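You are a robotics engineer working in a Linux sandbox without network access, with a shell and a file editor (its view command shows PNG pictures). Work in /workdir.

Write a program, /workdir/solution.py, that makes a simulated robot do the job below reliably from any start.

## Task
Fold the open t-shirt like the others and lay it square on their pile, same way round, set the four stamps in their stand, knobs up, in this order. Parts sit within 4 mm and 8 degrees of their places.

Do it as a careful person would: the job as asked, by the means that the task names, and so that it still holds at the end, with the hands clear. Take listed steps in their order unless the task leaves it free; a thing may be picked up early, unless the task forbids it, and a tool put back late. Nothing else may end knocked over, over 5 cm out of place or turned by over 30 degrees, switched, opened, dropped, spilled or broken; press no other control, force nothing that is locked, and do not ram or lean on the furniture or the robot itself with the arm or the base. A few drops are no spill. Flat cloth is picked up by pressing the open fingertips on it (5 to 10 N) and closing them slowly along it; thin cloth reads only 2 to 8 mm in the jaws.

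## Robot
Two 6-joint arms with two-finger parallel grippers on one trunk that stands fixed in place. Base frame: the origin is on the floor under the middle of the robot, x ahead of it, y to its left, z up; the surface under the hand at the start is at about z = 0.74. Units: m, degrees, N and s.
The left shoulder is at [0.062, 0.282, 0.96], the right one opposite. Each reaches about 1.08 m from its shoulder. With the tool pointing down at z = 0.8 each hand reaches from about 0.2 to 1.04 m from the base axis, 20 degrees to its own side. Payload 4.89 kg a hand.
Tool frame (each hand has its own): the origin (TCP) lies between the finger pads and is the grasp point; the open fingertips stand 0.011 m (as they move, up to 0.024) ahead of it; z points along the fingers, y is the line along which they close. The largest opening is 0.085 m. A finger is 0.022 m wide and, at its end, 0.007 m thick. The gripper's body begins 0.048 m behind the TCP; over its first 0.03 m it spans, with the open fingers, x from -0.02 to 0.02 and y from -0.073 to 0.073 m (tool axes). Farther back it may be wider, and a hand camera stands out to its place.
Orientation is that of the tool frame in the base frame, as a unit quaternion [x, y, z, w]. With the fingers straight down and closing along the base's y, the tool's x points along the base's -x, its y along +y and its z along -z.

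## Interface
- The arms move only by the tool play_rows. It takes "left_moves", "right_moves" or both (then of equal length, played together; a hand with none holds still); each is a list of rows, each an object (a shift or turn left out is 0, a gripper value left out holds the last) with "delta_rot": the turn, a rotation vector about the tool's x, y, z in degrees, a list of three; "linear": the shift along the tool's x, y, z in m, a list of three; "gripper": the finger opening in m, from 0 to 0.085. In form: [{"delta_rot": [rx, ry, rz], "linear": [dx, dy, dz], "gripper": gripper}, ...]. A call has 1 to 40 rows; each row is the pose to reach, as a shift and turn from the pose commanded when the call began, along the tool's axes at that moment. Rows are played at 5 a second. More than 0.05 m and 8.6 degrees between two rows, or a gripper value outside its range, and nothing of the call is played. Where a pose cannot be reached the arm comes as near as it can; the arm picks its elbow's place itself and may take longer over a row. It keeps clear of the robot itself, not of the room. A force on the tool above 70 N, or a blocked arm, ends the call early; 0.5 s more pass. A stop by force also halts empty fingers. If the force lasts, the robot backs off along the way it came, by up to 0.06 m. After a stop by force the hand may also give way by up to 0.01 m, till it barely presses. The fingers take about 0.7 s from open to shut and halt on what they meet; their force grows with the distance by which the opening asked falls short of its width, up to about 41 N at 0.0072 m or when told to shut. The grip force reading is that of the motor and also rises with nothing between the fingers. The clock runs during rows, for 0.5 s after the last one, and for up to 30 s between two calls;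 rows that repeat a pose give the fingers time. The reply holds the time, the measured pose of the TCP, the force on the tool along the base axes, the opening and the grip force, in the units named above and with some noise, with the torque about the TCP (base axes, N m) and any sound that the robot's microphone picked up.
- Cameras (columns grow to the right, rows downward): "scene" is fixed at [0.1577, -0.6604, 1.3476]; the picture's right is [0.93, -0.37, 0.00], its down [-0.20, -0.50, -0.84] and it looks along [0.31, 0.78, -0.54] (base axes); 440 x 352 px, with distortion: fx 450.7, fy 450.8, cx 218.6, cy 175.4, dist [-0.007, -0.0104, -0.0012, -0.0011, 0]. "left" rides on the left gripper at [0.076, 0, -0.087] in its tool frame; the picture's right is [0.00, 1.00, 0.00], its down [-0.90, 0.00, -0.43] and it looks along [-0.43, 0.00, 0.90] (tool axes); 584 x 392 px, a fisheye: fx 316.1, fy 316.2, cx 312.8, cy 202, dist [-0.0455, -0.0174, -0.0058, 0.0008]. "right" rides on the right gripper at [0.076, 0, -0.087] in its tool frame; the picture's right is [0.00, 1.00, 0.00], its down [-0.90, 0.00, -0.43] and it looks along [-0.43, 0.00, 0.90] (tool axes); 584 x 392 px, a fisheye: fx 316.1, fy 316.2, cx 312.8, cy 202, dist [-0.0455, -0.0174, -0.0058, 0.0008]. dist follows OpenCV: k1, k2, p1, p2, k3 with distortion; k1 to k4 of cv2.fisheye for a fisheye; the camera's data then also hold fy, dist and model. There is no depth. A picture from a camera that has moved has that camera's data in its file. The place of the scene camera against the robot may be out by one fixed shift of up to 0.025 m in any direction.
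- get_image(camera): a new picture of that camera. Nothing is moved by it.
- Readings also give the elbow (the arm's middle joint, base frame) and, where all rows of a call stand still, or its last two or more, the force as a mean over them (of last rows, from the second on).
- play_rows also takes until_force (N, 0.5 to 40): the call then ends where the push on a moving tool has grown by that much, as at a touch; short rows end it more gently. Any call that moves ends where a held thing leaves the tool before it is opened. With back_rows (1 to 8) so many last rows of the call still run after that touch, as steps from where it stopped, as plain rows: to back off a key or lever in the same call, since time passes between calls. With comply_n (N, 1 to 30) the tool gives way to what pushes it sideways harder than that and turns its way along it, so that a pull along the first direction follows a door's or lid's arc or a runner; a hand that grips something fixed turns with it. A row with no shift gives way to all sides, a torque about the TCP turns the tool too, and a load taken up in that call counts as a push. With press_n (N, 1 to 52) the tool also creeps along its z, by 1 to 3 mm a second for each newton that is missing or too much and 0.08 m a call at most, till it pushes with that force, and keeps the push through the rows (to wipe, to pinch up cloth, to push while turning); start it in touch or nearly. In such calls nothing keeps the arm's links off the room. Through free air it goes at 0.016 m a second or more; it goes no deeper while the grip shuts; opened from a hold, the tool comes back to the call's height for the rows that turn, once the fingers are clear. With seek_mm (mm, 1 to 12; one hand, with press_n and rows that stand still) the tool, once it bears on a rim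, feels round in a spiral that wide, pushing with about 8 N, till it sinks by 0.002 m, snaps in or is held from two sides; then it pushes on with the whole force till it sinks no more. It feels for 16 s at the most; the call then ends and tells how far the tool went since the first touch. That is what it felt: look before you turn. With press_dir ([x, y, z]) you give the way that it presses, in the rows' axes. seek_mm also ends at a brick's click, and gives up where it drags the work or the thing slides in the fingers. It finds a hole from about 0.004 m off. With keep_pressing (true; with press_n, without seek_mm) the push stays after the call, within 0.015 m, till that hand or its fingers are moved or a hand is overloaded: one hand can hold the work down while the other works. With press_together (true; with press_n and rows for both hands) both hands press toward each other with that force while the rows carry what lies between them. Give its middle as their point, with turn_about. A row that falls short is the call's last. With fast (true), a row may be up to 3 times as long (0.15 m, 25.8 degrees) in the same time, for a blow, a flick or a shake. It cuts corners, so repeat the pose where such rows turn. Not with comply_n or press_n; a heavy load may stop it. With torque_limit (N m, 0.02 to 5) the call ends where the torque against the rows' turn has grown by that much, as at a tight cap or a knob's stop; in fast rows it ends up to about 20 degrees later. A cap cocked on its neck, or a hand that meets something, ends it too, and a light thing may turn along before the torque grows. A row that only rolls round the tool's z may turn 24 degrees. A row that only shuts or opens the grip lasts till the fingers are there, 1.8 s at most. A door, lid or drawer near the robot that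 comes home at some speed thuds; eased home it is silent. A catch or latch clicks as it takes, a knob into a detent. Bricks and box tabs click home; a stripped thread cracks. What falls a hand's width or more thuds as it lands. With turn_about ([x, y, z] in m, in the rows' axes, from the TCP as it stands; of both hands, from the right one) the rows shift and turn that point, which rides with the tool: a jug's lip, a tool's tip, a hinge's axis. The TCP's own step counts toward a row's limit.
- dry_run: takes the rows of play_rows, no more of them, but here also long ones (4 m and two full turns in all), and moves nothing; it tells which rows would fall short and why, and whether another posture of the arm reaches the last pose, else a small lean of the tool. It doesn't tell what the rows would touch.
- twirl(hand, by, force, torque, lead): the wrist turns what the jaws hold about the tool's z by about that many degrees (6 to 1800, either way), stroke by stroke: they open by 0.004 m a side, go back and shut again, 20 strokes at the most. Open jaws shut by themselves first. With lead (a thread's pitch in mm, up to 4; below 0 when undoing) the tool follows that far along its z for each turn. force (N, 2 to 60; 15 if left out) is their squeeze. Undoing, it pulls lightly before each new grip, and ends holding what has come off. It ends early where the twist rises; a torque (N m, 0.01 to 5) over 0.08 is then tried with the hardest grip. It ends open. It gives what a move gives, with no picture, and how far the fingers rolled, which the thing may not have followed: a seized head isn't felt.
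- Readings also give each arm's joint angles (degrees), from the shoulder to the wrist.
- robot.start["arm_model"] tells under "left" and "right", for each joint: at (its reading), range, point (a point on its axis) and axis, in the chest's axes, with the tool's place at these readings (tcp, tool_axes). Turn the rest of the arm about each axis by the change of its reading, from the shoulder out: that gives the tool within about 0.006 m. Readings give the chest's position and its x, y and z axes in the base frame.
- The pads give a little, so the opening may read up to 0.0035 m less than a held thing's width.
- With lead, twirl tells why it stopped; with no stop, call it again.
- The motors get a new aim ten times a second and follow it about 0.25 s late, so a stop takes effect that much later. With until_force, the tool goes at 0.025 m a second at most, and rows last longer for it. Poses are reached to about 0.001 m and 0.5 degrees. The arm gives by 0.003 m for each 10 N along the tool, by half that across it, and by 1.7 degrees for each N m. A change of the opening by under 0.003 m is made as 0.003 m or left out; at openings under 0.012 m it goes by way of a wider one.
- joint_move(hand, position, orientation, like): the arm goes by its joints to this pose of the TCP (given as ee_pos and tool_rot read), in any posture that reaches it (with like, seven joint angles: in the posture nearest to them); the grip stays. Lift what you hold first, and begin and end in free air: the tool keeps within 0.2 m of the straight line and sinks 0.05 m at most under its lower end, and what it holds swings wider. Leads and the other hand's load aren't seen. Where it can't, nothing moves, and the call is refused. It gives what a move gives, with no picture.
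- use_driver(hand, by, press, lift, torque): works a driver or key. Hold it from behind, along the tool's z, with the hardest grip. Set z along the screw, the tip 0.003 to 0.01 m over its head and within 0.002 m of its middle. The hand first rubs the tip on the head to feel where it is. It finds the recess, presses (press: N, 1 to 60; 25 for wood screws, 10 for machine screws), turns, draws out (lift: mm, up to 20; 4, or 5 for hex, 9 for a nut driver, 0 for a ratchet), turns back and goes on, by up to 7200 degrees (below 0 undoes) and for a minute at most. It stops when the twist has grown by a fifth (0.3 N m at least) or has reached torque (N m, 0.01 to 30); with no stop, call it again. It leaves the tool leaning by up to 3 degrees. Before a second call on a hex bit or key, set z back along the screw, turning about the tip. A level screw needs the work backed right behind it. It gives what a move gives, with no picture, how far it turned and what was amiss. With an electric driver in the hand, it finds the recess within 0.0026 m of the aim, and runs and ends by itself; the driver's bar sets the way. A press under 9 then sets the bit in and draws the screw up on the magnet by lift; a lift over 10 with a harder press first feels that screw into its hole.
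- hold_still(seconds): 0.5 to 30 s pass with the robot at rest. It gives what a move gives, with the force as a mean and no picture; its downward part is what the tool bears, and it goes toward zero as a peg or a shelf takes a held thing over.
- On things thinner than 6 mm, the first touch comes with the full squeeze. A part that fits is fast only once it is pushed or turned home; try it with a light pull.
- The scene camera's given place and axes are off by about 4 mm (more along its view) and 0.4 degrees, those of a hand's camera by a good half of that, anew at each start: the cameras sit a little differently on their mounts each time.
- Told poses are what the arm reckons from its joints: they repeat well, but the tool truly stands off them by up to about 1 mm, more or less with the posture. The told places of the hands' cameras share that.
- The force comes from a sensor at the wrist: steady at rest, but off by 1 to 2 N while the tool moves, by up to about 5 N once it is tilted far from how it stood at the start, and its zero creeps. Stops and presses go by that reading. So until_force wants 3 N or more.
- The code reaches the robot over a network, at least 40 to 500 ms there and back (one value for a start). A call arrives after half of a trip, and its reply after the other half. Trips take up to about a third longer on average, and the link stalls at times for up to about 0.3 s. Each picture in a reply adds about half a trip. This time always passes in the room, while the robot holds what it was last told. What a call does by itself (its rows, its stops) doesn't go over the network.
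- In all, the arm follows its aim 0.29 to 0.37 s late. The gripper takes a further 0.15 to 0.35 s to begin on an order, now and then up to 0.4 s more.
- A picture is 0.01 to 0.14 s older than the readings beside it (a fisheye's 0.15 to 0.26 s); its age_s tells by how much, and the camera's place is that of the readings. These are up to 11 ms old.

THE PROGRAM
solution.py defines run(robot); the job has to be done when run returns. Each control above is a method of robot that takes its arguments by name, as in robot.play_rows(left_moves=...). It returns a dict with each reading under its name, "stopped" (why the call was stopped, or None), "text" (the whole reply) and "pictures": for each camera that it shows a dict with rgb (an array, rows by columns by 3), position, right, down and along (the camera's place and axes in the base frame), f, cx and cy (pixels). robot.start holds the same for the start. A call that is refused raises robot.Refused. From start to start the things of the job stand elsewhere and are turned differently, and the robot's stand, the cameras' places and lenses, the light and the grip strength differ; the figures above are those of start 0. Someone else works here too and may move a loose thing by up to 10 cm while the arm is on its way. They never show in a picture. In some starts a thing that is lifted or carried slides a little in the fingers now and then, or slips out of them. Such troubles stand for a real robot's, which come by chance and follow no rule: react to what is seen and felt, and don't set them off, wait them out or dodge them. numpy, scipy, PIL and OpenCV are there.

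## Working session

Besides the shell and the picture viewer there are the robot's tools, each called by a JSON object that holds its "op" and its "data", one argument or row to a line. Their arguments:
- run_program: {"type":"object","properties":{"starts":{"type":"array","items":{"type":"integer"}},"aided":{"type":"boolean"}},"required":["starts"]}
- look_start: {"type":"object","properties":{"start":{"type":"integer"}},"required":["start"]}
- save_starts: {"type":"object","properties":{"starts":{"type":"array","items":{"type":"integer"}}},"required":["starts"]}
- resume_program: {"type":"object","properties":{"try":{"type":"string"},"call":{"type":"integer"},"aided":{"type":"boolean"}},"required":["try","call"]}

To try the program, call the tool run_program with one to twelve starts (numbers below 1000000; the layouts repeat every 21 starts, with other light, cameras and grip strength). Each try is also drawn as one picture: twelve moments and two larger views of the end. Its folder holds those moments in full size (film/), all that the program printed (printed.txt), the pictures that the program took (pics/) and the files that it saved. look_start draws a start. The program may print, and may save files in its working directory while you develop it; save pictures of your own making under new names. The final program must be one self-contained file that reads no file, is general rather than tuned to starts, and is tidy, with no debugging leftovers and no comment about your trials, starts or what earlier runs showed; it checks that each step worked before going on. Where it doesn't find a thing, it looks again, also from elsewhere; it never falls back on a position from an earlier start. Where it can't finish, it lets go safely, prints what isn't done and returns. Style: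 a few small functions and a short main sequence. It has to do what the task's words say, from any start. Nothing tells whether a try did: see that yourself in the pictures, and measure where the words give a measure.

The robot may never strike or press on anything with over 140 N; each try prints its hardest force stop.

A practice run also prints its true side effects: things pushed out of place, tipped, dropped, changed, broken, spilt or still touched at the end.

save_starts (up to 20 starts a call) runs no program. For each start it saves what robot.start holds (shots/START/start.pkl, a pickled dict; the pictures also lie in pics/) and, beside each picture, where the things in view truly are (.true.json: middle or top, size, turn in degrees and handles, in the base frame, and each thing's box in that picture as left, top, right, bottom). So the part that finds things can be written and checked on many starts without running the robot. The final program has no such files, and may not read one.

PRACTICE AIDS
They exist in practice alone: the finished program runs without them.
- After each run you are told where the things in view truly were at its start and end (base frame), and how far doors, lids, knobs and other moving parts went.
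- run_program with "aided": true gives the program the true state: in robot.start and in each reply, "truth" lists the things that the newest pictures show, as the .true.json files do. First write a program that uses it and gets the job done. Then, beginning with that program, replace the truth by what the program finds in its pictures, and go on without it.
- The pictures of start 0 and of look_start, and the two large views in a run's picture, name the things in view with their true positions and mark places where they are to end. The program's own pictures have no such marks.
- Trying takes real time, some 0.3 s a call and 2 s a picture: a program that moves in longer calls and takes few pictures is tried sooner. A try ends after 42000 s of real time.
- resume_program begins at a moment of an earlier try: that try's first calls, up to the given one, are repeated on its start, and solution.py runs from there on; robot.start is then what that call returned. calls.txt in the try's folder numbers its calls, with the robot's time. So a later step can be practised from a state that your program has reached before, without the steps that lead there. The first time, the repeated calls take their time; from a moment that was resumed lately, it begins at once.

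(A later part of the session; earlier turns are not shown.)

{"op": "run_program", "data": {
  "starts": [8,15,18,6,13,17],
  "aided": true
}}

```text
start 8: the program ran to its end; ended at 259 s after 214 calls; force stops 0; side effects: none; picture: runs/052_start8/film.png
truly, at the start (base frame, m): blue t-shirt middle [0.506, -0.25, 0.742], its own corners (two of the hem, then the upper outer ends) [[0.283, -0.428, 0.742], [0.266, -0.096, 0.742], [0.608, 0.008, 0.743], [0.634, -0.496, 0.743]], the middle of its top edge [0.709, -0.239, 0.742], 100% lying open; round stamp middle [0.372, 0.023, 0.763], turned 159.0 degrees; round stamp middle [0.34, 0.112, 0.763], turned -35.0 degrees; round stamp middle [0.453, 0.128, 0.763], turned 5.0 degrees; round stamp middle [0.429, 0.231, 0.763], turned -81.0 degrees; stamp stand middle [0.565, 0.15, 0.749], turned -90.0 degrees; napkin middle [0.88, -0.26, 0.741], its own corners [[1.044, -0.128, 0.741], [0.748, -0.097, 0.742], [0.722, -0.392, 0.741], [1.008, -0.422, 0.741]], 99% lying open; kit case middle [0.855, 0.11, 0.757], turned 90.0 degrees; hexagonal resist block middle [0.75, -0.545, 0.758], turned 107.0 degrees
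truly, at the end (base frame, m): blue t-shirt middle [0.506, -0.25, 0.742], its own corners (two of the hem, then the upper outer ends) [[0.283, -0.428, 0.742], [0.266, -0.096, 0.742], [0.608, 0.008, 0.743], [0.634, -0.496, 0.743]], the middle of its top edge [0.709, -0.239, 0.742], 100% lying open; round stamp middle [0.566, 0.065, 0.769], turned 175.0 degrees; round stamp middle [0.565, 0.178, 0.769], turned 14.0 degrees; round stamp middle [0.566, 0.121, 0.769], turned -126.0 degrees; round stamp middle [0.565, 0.234, 0.769], turned -74.0 degrees; folded blue t-shirt middle [0.437, -0.609, 0.771], turned -80.0 degrees; folded blue t-shirt middle [0.437, -0.6, 0.75], turned -83.0 degrees; hexagonal resist block middle [0.75, -0.545, 0.758], turned 107.0 degrees
seated 0 upright [-0.125  0.193] 52 ('true tilt', 0, 0.763, [-1.0, 0.0]) skipped 0
seated 1 upright [-0.02   0.112] 37 ('true tilt', 0, 0.763, [-1.0, 0.0]) skipped 0
DROP at [-0.04   0.037]
seated 1 fallen [-0.043  0.081] -143 ('true tilt', 111, 0.759, [11.0, -1.0]) skipped 0
   grip True (0.0452, 26.2) lean [38. -0.] sq 26.2
   set down lean [26. 25.] yaw 44 0.0452
seated 1 upright [-0.099  0.185] 49 ('true tilt', 0, 0.763, [-1.0, 0.0]) skipped 0
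seated 2 upright [-0.035  0.225] 48 ('true tilt', 0, 0.763, [-1.0, 1.0]) skipped 0
   grip False (0.0, 20.6) lean [ 0. -0.] sq 0.0
seated 2 upright [-0.055  0.165] 44 ('true tilt', 0, 0.763, [-1.0, 1.0]) skipped 0
DROP at [ 0.008 -0.038]
seated 2 fallen [ 0.007 -0.082] 24 ('true tilt', 111, 0.759, [-11.0, -0.0]) skipped 0
   grip True (0.0456, 26.8) lean [-38.   0.] sq 26.8
   set down lean [25. 27.] yaw 47 0.0456
seated 2 upright [-0.105  0.152] 47 ('true tilt', 0, 0.763, [-1.0, 0.0]) skipped 0
seated 3 upright [0.082 0.137] 27 ('true tilt', 0, 0.763, [-1.0, -0.0]) skipped 0

start 15: the program ran to its end; ended at 334 s after 311 calls; force stops 0; side effects: none; picture: runs/052_start15/film.png
truly, at the start (base frame, m): blue t-shirt middle [0.506, -0.25, 0.742], its own corners (two of the hem, then the upper outer ends) [[0.283, -0.428, 0.742], [0.266, -0.096, 0.742], [0.608, 0.008, 0.743], [0.634, -0.496, 0.743]], the middle of its top edge [0.709, -0.239, 0.742], 100% lying open; round stamp middle [0.313, 0.146, 0.763], turned -69.0 degrees; round stamp middle [0.37, -0.056, 0.763], turned -96.0 degrees; round stamp middle [0.464, 0.097, 0.763], turned -91.0 degrees; round stamp middle [0.392, 0.231, 0.763], turned -26.0 degrees; stamp stand middle [0.565, 0.15, 0.749], turned -90.0 degrees; napkin middle [0.88, -0.26, 0.741], its own corners [[1.044, -0.128, 0.741], [0.748, -0.097, 0.742], [0.722, -0.392, 0.741], [1.008, -0.422, 0.741]], 99% lying open; hexagonal resist block middle [0.75, -0.545, 0.758], turned 107.0 degrees; kit case middle [0.855, 0.11, 0.757], turned 90.0 degrees
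truly, at the end (base frame, m): blue t-shirt middle [0.506, -0.25, 0.742], its own corners (two of the hem, then the upper outer ends) [[0.283, -0.428, 0.742], [0.266, -0.096, 0.742], [0.608, 0.008, 0.743], [0.634, -0.496, 0.743]], the middle of its top edge [0.709, -0.239, 0.742], 100% lying open; round stamp middle [0.561, 0.122, 0.769], turned -51.0 degrees; round stamp middle [0.563, 0.066, 0.769], turned -73.0 degrees; round stamp middle [0.56, 0.178, 0.769], turned 5.0 degrees; round stamp middle [0.558, 0.235, 0.769], turned -12.0 degrees; folded blue t-shirt middle [0.446, -0.641, 0.771], turned -60.0 degrees; folded blue t-shirt middle [0.442, -0.642, 0.75], turned -63.0 degrees; hexagonal resist block middle [0.75, -0.545, 0.758], turned 107.0 degrees
seated 0 upright [-0.206  0.194] 57 ('true tilt', 0, 0.763, [1.0, -1.0]) skipped 0
seated 1 upright [-0.051  0.101] 39 ('true tilt', 0, 0.763, [0.0, -1.0]) skipped 0
DROP at [-0.023 -0.036]
seated 1 upright [-0.004  0.253] 47 ('true tilt', 0, 0.763, [0.0, -1.0]) skipped 0
seated 2 fallen [-0.024 -0.076] 27 ('true tilt', 91, 0.762, [-16.0, -4.0]) skipped 0
   grip True (0.0455, 30.9) lean [-38.   0.] sq 30.9
   set down lean [24. 27.] yaw 47 0.0455
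seated 2 upright [-0.092  0.129] 44 ('true tilt', 0, 0.763, [-0.0, -1.0]) skipped 0
DROP at [0.046 0.039]
seated 2 fallen [0.043 0.083] -151 ('true tilt', 111, 0.759, [14.0, -3.0]) skipped 0
   grip True (0.046, 30.6) lean [38. -0.] sq 30.6
   NOT ARRIVED [1.36000e-01 1.61697e+02] stopped in row 6 (left hand): the held thing left the tool; the commanded pose is now the measured one [24.0, 15.9, 0.0, 135.1, 178.9, 108.2, -138.3] t: 155.6 left_ee_pos: [0.4954, 0.1625, 0.8699] left_tool_rot: [0.941, 0.185, 0.284, 0.0] left_ft_force: [1.3, -0.5, -1.3] left_moment: [0.05, 0.11, 0.12] left_f
seated 2 upright [0.002 0.223] 44 ('true tilt', 0, 0.763, [0.0, -1.0]) skipped 0
seated 2 upright [0.005 0.225] 44 ('true tilt', 0, 0.763, [1.0, -2.0]) skipped 0
seated 3 upright [0.084 0.172] 30 ('true tilt', 0, 0.763, [0.0, -1.0]) skipped 0

start 18: the program ran to its end; ended at 260 s after 235 calls; force stops 0; side effects: none; picture: runs/052_start18/film.png
truly, at the start (base frame, m): blue t-shirt middle [0.806, -0.25, 0.742], its own corners (two of the hem, then the upper outer ends) [[0.583, -0.428, 0.742], [0.566, -0.096, 0.742], [0.908, 0.008, 0.743], [0.934, -0.496, 0.743]], the middle of its top edge [1.009, -0.239, 0.742], 100% lying open; round stamp middle [0.771, 0.147, 0.763], turned -76.0 degrees; round stamp middle [0.657, 0.232, 0.763], turned -23.0 degrees; round stamp middle [0.722, 0.048, 0.763], turned -4.0 degrees; round stamp middle [0.6, 0.093, 0.763], turned -89.0 degrees
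truly, at the end (base frame, m): blue t-shirt middle [0.806, -0.25, 0.742], its own corners (two of the hem, then the upper outer ends) [[0.583, -0.428, 0.742], [0.566, -0.096, 0.742], [0.908, 0.008, 0.743], [0.934, -0.496, 0.743]], the middle of its top edge [1.009, -0.239, 0.742], 100% lying open; round stamp middle [0.866, 0.123, 0.769], turned 111.0 degrees; round stamp middle [0.867, 0.179, 0.769], turned 46.0 degrees; round stamp middle [0.866, 0.066, 0.769], turned 1.0 degrees; round stamp middle [0.866, 0.235, 0.769], turned -71.0 degrees
seated 0 upright [-0.101  0.142] 29 ('true tilt', 0, 0.763, [1.0, 1.0]) skipped 0
seated 1 upright [-0.003  0.093] 21 ('true tilt', 0, 0.763, [1.0, 1.0]) skipped 0
DROP at [-0.047  0.037]
seated 1 fallen [-0.047  0.108] -156 ('true tilt', 111, 0.759, [11.0, 0.0]) skipped 0
   grip True (0.0452, 31.6) lean [38. -0.] sq 31.6
   set down lean [ 36. -11.] yaw -19 0.0452
seated 1 upright [0.028 0.119] 20 ('true tilt', 0, 0.763, [1.0, 1.0]) skipped 0
seated 2 upright [0.085 0.207] 17 ('true tilt', 0, 0.763, [1.0, 1.0]) skipped 0
DROP at [0.009 0.04 ]
seated 2 perched [0.009 0.048] 15 ('true tilt', 36, 0.771, [5.0, 2.0]) skipped 0
seated 2 upright [-0.084  0.106] 27 ('true tilt', 0, 0.763, [0.0, 1.0]) skipped 0
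seated 3 upright [-0.059  0.264] 31 ('true tilt', 0, 0.763, [1.0, 1.0]) skipped 0

start 6: the program ran to its end; ended at 239 s after 194 calls; force stops 0; side effects: none; picture: runs/052_start6/film.png
truly, at the start (base frame, m): blue t-shirt middle [0.744, 0.1, 0.742], its own corners (two of the hem, then the upper outer ends) [[0.966, 0.278, 0.742], [0.984, -0.054, 0.742], [0.642, -0.158, 0.743], [0.616, 0.346, 0.743]], the middle of its top edge [0.541, 0.089, 0.742], 100% lying open; round stamp middle [0.941, -0.304, 0.763], turned -176.0 degrees; round stamp middle [0.824, -0.414, 0.763], turned 106.0 degrees; round stamp middle [0.765, -0.201, 0.763], turned 160.0 degrees; round stamp middle [0.82, -0.318, 0.763], turned -175.0 degrees; stamp stand middle [0.685, -0.3, 0.749], turned 90.0 degrees; kit case middle [0.395, -0.26, 0.757], turned -90.0 degrees; hexagonal resist block middle [0.5, 0.395, 0.758], turned -73.0 degrees; napkin middle [0.37, 0.11, 0.741], its own corners [[0.206, -0.023, 0.741], [0.502, -0.053, 0.742], [0.528, 0.242, 0.741], [0.242, 0.272, 0.741]], 99% lying open; blue indigo pot middle [0.425, 0.395, 0.766], turned -90.0 degrees; square resist block middle [0.462, 0.475, 0.758], turned -73.0 degrees
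truly, at the end (base frame, m): blue t-shirt middle [0.744, 0.1, 0.742], its own corners (two of the hem, then the upper outer ends) [[0.966, 0.278, 0.742], [0.984, -0.054, 0.742], [0.642, -0.158, 0.743], [0.616, 0.346, 0.743]], the middle of its top edge [0.541, 0.089, 0.742], 100% lying open; round stamp middle [0.685, -0.273, 0.769], turned -135.0 degrees; round stamp middle [0.686, -0.328, 0.769], turned 111.0 degrees; round stamp middle [0.686, -0.216, 0.769], turned -42.0 degrees; round stamp middle [0.686, -0.384, 0.769], turned -179.0 degrees; red madder pot middle [0.387, 0.475, 0.766], turned -90.0 degrees; square resist block middle [0.462, 0.475, 0.758], turned -73.0 degrees; purple logwood pot middle [0.312, 0.475, 0.766], turned -90.0 degrees; blue indigo pot middle [0.425, 0.395, 0.766], turned -90.0 degrees; hexagonal resist block middle [0.5, 0.395, 0.758], turned -73.0 degrees; triangular resist block middle [0.356, 0.397, 0.758], turned -73.0 degrees; yellow weld pot middle [0.275, 0.395, 0.766], turned -90.0 degrees; kit case middle [0.395, -0.26, 0.757], turned -90.0 degrees
seated 0 upright [-0.018 -0.134] -8 ('true tilt', 0, 0.763, [0.0, -1.0]) skipped 0
seated 1 upright [-0.004 -0.256] -7 ('true tilt', 0, 0.763, [1.0, -0.0]) skipped 0
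DROP at [-0.031 -0.037]
seated 1 upright [-0.113 -0.138] 0 ('true tilt', 0, 0.763, [1.0, -1.0]) skipped 0
seated 2 upright [ 0.1   -0.081] -17 ('true tilt', 0, 0.763, [1.0, -1.0]) skipped 0
DROP at [0.042 0.038]
seated 2 fallen [-0.032 -0.119] -7 ('true tilt', 111, 0.759, [-8.0, -2.0]) skipped 0
   grip True (0.0459, 30.1) lean [-33.   1.] sq 30.1
   set down lean [37.  7.] yaw 12 0.0459
seated 2 upright [ 0.045 -0.165] -12 ('true tilt', 0, 0.763, [1.0, -0.0]) skipped 0
seated 3 fallen [0.042 0.079] 164 ('true tilt', 111, 0.759, [14.0, -1.0]) skipped 0
   grip True (0.0456, 30.4) lean [38. -0.] sq 30.4
   set down lean [37.  7.] yaw 11 0.0456
seated 3 upright [ 0.042 -0.167] -11 ('true tilt', 0, 0.763, [1.0, -0.0]) skipped 0

start 13: the program ran to its end; ended at 473 s after 352 calls; force stops 0; side effects: none; picture: runs/052_start13/film.png
truly, at the start (base frame, m): blue t-shirt middle [0.744, 0.15, 0.742], its own corners (two of the hem, then the upper outer ends) [[0.966, 0.328, 0.742], [0.984, -0.004, 0.742], [0.642, -0.108, 0.743], [0.616, 0.396, 0.743]], the middle of its top edge [0.541, 0.139, 0.742], 100% lying open; round stamp middle [0.939, -0.249, 0.763], turned 4.0 degrees; round stamp middle [0.769, -0.235, 0.763], turned -69.0 degrees; round stamp middle [0.865, -0.181, 0.763], turned -38.0 degrees; round stamp middle [0.864, -0.294, 0.763], turned -116.0 degrees; kit case middle [0.395, -0.21, 0.757], turned -90.0 degrees; stamp stand middle [0.685, -0.25, 0.749], turned 90.0 degrees; napkin middle [0.37, 0.16, 0.741], its own corners [[0.206, 0.027, 0.741], [0.502, -0.003, 0.742], [0.528, 0.292, 0.741], [0.242, 0.322, 0.741]], 99% lying open; hexagonal resist block middle [0.5, 0.445, 0.758], turned -73.0 degrees; blue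 indigo pot middle [0.425, 0.445, 0.766], turned -90.0 degrees
truly, at the end (base frame, m): blue t-shirt middle [0.744, 0.15, 0.742], its own corners (two of the hem, then the upper outer ends) [[0.966, 0.328, 0.742], [0.984, -0.004, 0.742], [0.642, -0.108, 0.743], [0.616, 0.396, 0.743]], the middle of its top edge [0.541, 0.139, 0.742], 100% lying open; round stamp middle [0.683, -0.334, 0.769], turned 1.0 degrees; round stamp middle [0.59, -0.304, 0.759], turned -47.0 degrees; round stamp middle [0.684, -0.279, 0.769], turned -56.0 degrees; round stamp middle [0.684, -0.222, 0.769], turned -107.0 degrees; red madder pot middle [0.387, 0.525, 0.766], turned -90.0 degrees; square resist block middle [0.462, 0.525, 0.758], turned -73.0 degrees; blue indigo pot middle [0.425, 0.445, 0.766], turned -90.0 degrees; purple logwood pot middle [0.312, 0.525, 0.766], turned -90.0 degrees; hexagonal resist block middle [0.5, 0.445, 0.758], turned -73.0 degrees; triangular resist block middle [0.356, 0.447, 0.758], turned -73.0 degrees; yellow weld pot middle [0.275, 0.445, 0.766], turned -90.0 degrees; folded blue t-shirt middle [0.707, 0.592, 0.771], turned 105.0 degrees; folded blue t-shirt middle [0.708, 0.583, 0.75], turned 102.0 degrees; kit case middle [0.395, -0.21, 0.757], turned -90.0 degrees
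36]
seated 2 upright [-0.041 -0.181] -9 ('true tilt', 0, 0.763, [0.0, -0.0]) skipped 0
seated 3 fallen [0.01  0.077] 162 ('true tilt', 101, 0.761, [15.0, -6.0]) skipped 0
   grip True (0.0465, 39.6) lean [38. -0.] sq 39.6
   NOT ARRIVED [  0.281 142.068] stopped in row 7 (right hand): the held thing left the tool; the commanded pose is now the measured one [8.0, 18.4, 0.0, 127.2, 172.1, 99.4, -146.7] t: 168.5 left_ee_pos: [0.44, 0.546, 1.0401] left_tool_rot: [0.0, 1.0, 0.0, 0.0] left_ft_force: [0.3, 0.3, -0.3] left_moment: [-0.05, 0.03, 0.0] left_finger_gap:
seated 3 fallen [-0.045  0.088] -141 ('true tilt', 111, 0.759, [7.0, 5.0]) skipped 0
   grip False (0.0465, 39.6) lean [22. 29.] sq 0.0
seated 3 fallen [-0.043  0.091] -145 ('true tilt', 111, 0.759, [4.0, 7.0]) skipped 0
   grip False (0.0465, 39.6) lean [24. 27.] sq 0.0
seated 3 fallen [-0.046  0.086] -141 ('true tilt', 111, 0.759, [9.0, 5.0]) skipped 0
   grip False (0.0465, 39.6) lean [22. 29.] sq 0.1
seated 3 fallen [-0.044  0.088] -141 ('true tilt', 111, 0.759, [6.0, 6.0]) skipped 0
   grip False (0.0465, 39.6) lean [22. 29.] sq 0.1
seated 3 fallen [-0.044  0.088] -141 ('true tilt', 111, 0.759, [6.0, 6.0]) skipped 0
   grip False (0.0465, 39.6) lean [22. 29.] sq 0.1
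seated 3 fallen [-0.043  0.09 ] -141 ('true tilt', 111, 0.759, [4.0, 7.0]) skipped 0
   grip False (0.0465, 39.6) lean [22. 29.] sq 0.1
seated 3 fallen [-0.044  0.088] -141 ('true tilt', 111, 0.759, [6.0, 6.0]) skipped 0
   grip False (0.0465, 39.6) lean [22. 29.] sq 0.0
seated 3 fallen [-0.044  0.088] -141 ('true tilt', 111, 0.759, [6.0, 6.0]) skipped 0
   grip False (0.0465, 39.6) lean [22. 29.] sq 0.0
seated 3 fallen [-0.043  0.089] -141 ('true tilt', 111, 0.759, [4.0, 7.0]) skipped 0
   grip False (0.0465, 39.6) lean [22. 29.] sq 0.1
seated 3 fallen [-0.044  0.088] -141 ('true tilt', 111, 0.759, [5.0, 6.0]) skipped 0
   grip False (0.0465, 39.6) lean [22. 29.] sq 0.1
seated 3 fallen [-0.043  0.089] -141 ('true tilt', 111, 0.759, [5.0, 7.0]) skipped 0
   grip False (0.0465, 39.6) lean [22. 29.] sq 0.1
seated 3 fallen [-0.044  0.088] -141 ('true tilt', 111, 0.759, [6.0, 6.0]) skipped 0
   grip False (0.0465, 39.6) lean [22. 29.] sq 0.0
seated 3 fallen [-0.044  0.088] -141 ('true tilt', 111, 0.759, [6.0, 6.0]) skipped 0
   grip False (0.0465, 39.6) lean [22. 29.] sq 0.1
seated 3 fallen [-0.043  0.089] -141 ('true tilt', 111, 0.759, [5.0, 7.0]) skipped 0
   grip False (0.0465, 39.6) lean [22. 29.] sq 0.0
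NOT DONE the stand is not full

start 17: the program ran to its end; ended at 304 s after 217 calls; force stops 0; side effects: none; picture: runs/052_start17/film.png
truly, at the start (base frame, m): blue t-shirt middle [0.744, 0.25, 0.742], its own corners (two of the hem, then the upper outer ends) [[0.966, 0.428, 0.742], [0.984, 0.096, 0.742], [0.642, -0.008, 0.743], [0.616, 0.496, 0.743]], the middle of its top edge [0.541, 0.239, 0.742], 100% lying open; round stamp middle [0.871, -0.106, 0.763], turned 81.0 degrees; round stamp middle [0.946, -0.071, 0.763], turned -66.0 degrees; round stamp middle [0.923, -0.187, 0.763], turned -144.0 degrees; round stamp middle [0.842, -0.003, 0.763], turned 104.0 degrees; kit case middle [0.395, -0.11, 0.757], turned -90.0 degrees; stamp stand middle [0.685, -0.15, 0.749], turned 90.0 degrees; hexagonal resist block middle [0.5, 0.545, 0.758], turned -73.0 degrees; blue indigo pot middle [0.425, 0.545, 0.766], turned -90.0 degrees; napkin middle [0.37, 0.26, 0.741], its own corners [[0.206, 0.127, 0.741], [0.502, 0.097, 0.742], [0.528, 0.392, 0.741], [0.242, 0.422, 0.741]], 99% lying open; folded blue t-shirt middle [0.776, 0.65, 0.771], turned 77.0 degrees; folded blue t-shirt middle [0.778, 0.648, 0.75], turned 74.0 degrees; square resist block middle [0.462, 0.625, 0.758], turned -73.0 degrees; triangular resist block middle [0.356, 0.547, 0.758], turned -73.0 degrees
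truly, at the end (base frame, m): blue t-shirt middle [0.744, 0.25, 0.742], its own corners (two of the hem, then the upper outer ends) [[0.966, 0.428, 0.742], [0.984, 0.096, 0.742], [0.642, -0.008, 0.743], [0.616, 0.496, 0.743]], the middle of its top edge [0.541, 0.239, 0.742], 100% lying open; round stamp middle [0.687, -0.234, 0.769], turned 76.0 degrees; round stamp middle [0.687, -0.178, 0.769], turned -132.0 degrees; round stamp middle [0.687, -0.066, 0.769], turned -129.0 degrees; round stamp middle [0.687, -0.122, 0.769], turned 42.0 degrees; blue indigo pot middle [0.425, 0.545, 0.766], turned -90.0 degrees; hexagonal resist block middle [0.5, 0.545, 0.758], turned -73.0 degrees; red madder pot middle [0.387, 0.625, 0.766], turned -90.0 degrees; square resist block middle [0.462, 0.625, 0.758], turned -73.0 degrees; triangular resist block middle [0.356, 0.547, 0.758], turned -73.0 degrees; purple logwood pot middle [0.312, 0.625, 0.766], turned -90.0 degrees; yellow weld pot middle [0.275, 0.545, 0.766], turned -90.0 degrees; napkin middle [0.37, 0.26, 0.741], its own corners [[0.206, 0.127, 0.741], [0.502, 0.097, 0.742], [0.528, 0.392, 0.741], [0.242, 0.422, 0.741]], 99% lying open; folded blue t-shirt middle [0.776, 0.65, 0.771], turned 77.0 degrees
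seated 0 upright [ 0.046 -0.188] -21 ('true tilt', 0, 0.763, [-0.0, -0.0]) skipped 0
seated 1 upright [ 0.078 -0.263] -21 ('true tilt', 0, 0.763, [-0.0, -1.0]) skipped 0
DROP at [-0.041  0.039]
seated 1 perched [-0.045  0.048] -25 ('true tilt', 35, 0.771, [3.0, -3.0]) skipped 0
seated 1 upright [ 0.028 -0.134] -21 ('true tilt', 0, 0.763, [-0.0, -0.0]) skipped 0
seated 2 upright [ 0.148 -0.159] -28 ('true tilt', 0, 0.763, [-0.0, -0.0]) skipped 0
DROP at [0.038 0.042]
seated 2 perched [0.036 0.047] -32 ('true tilt', 34, 0.771, [5.0, -2.0]) skipped 0
seated 2 upright [ 0.064 -0.15 ] -23 ('true tilt', 0, 0.763, [0.0, -0.0]) skipped 0
seated 3 upright [-0.037 -0.236] -15 ('true tilt', 0, 0.763, [-0.0, 0.0]) skipped 0
```

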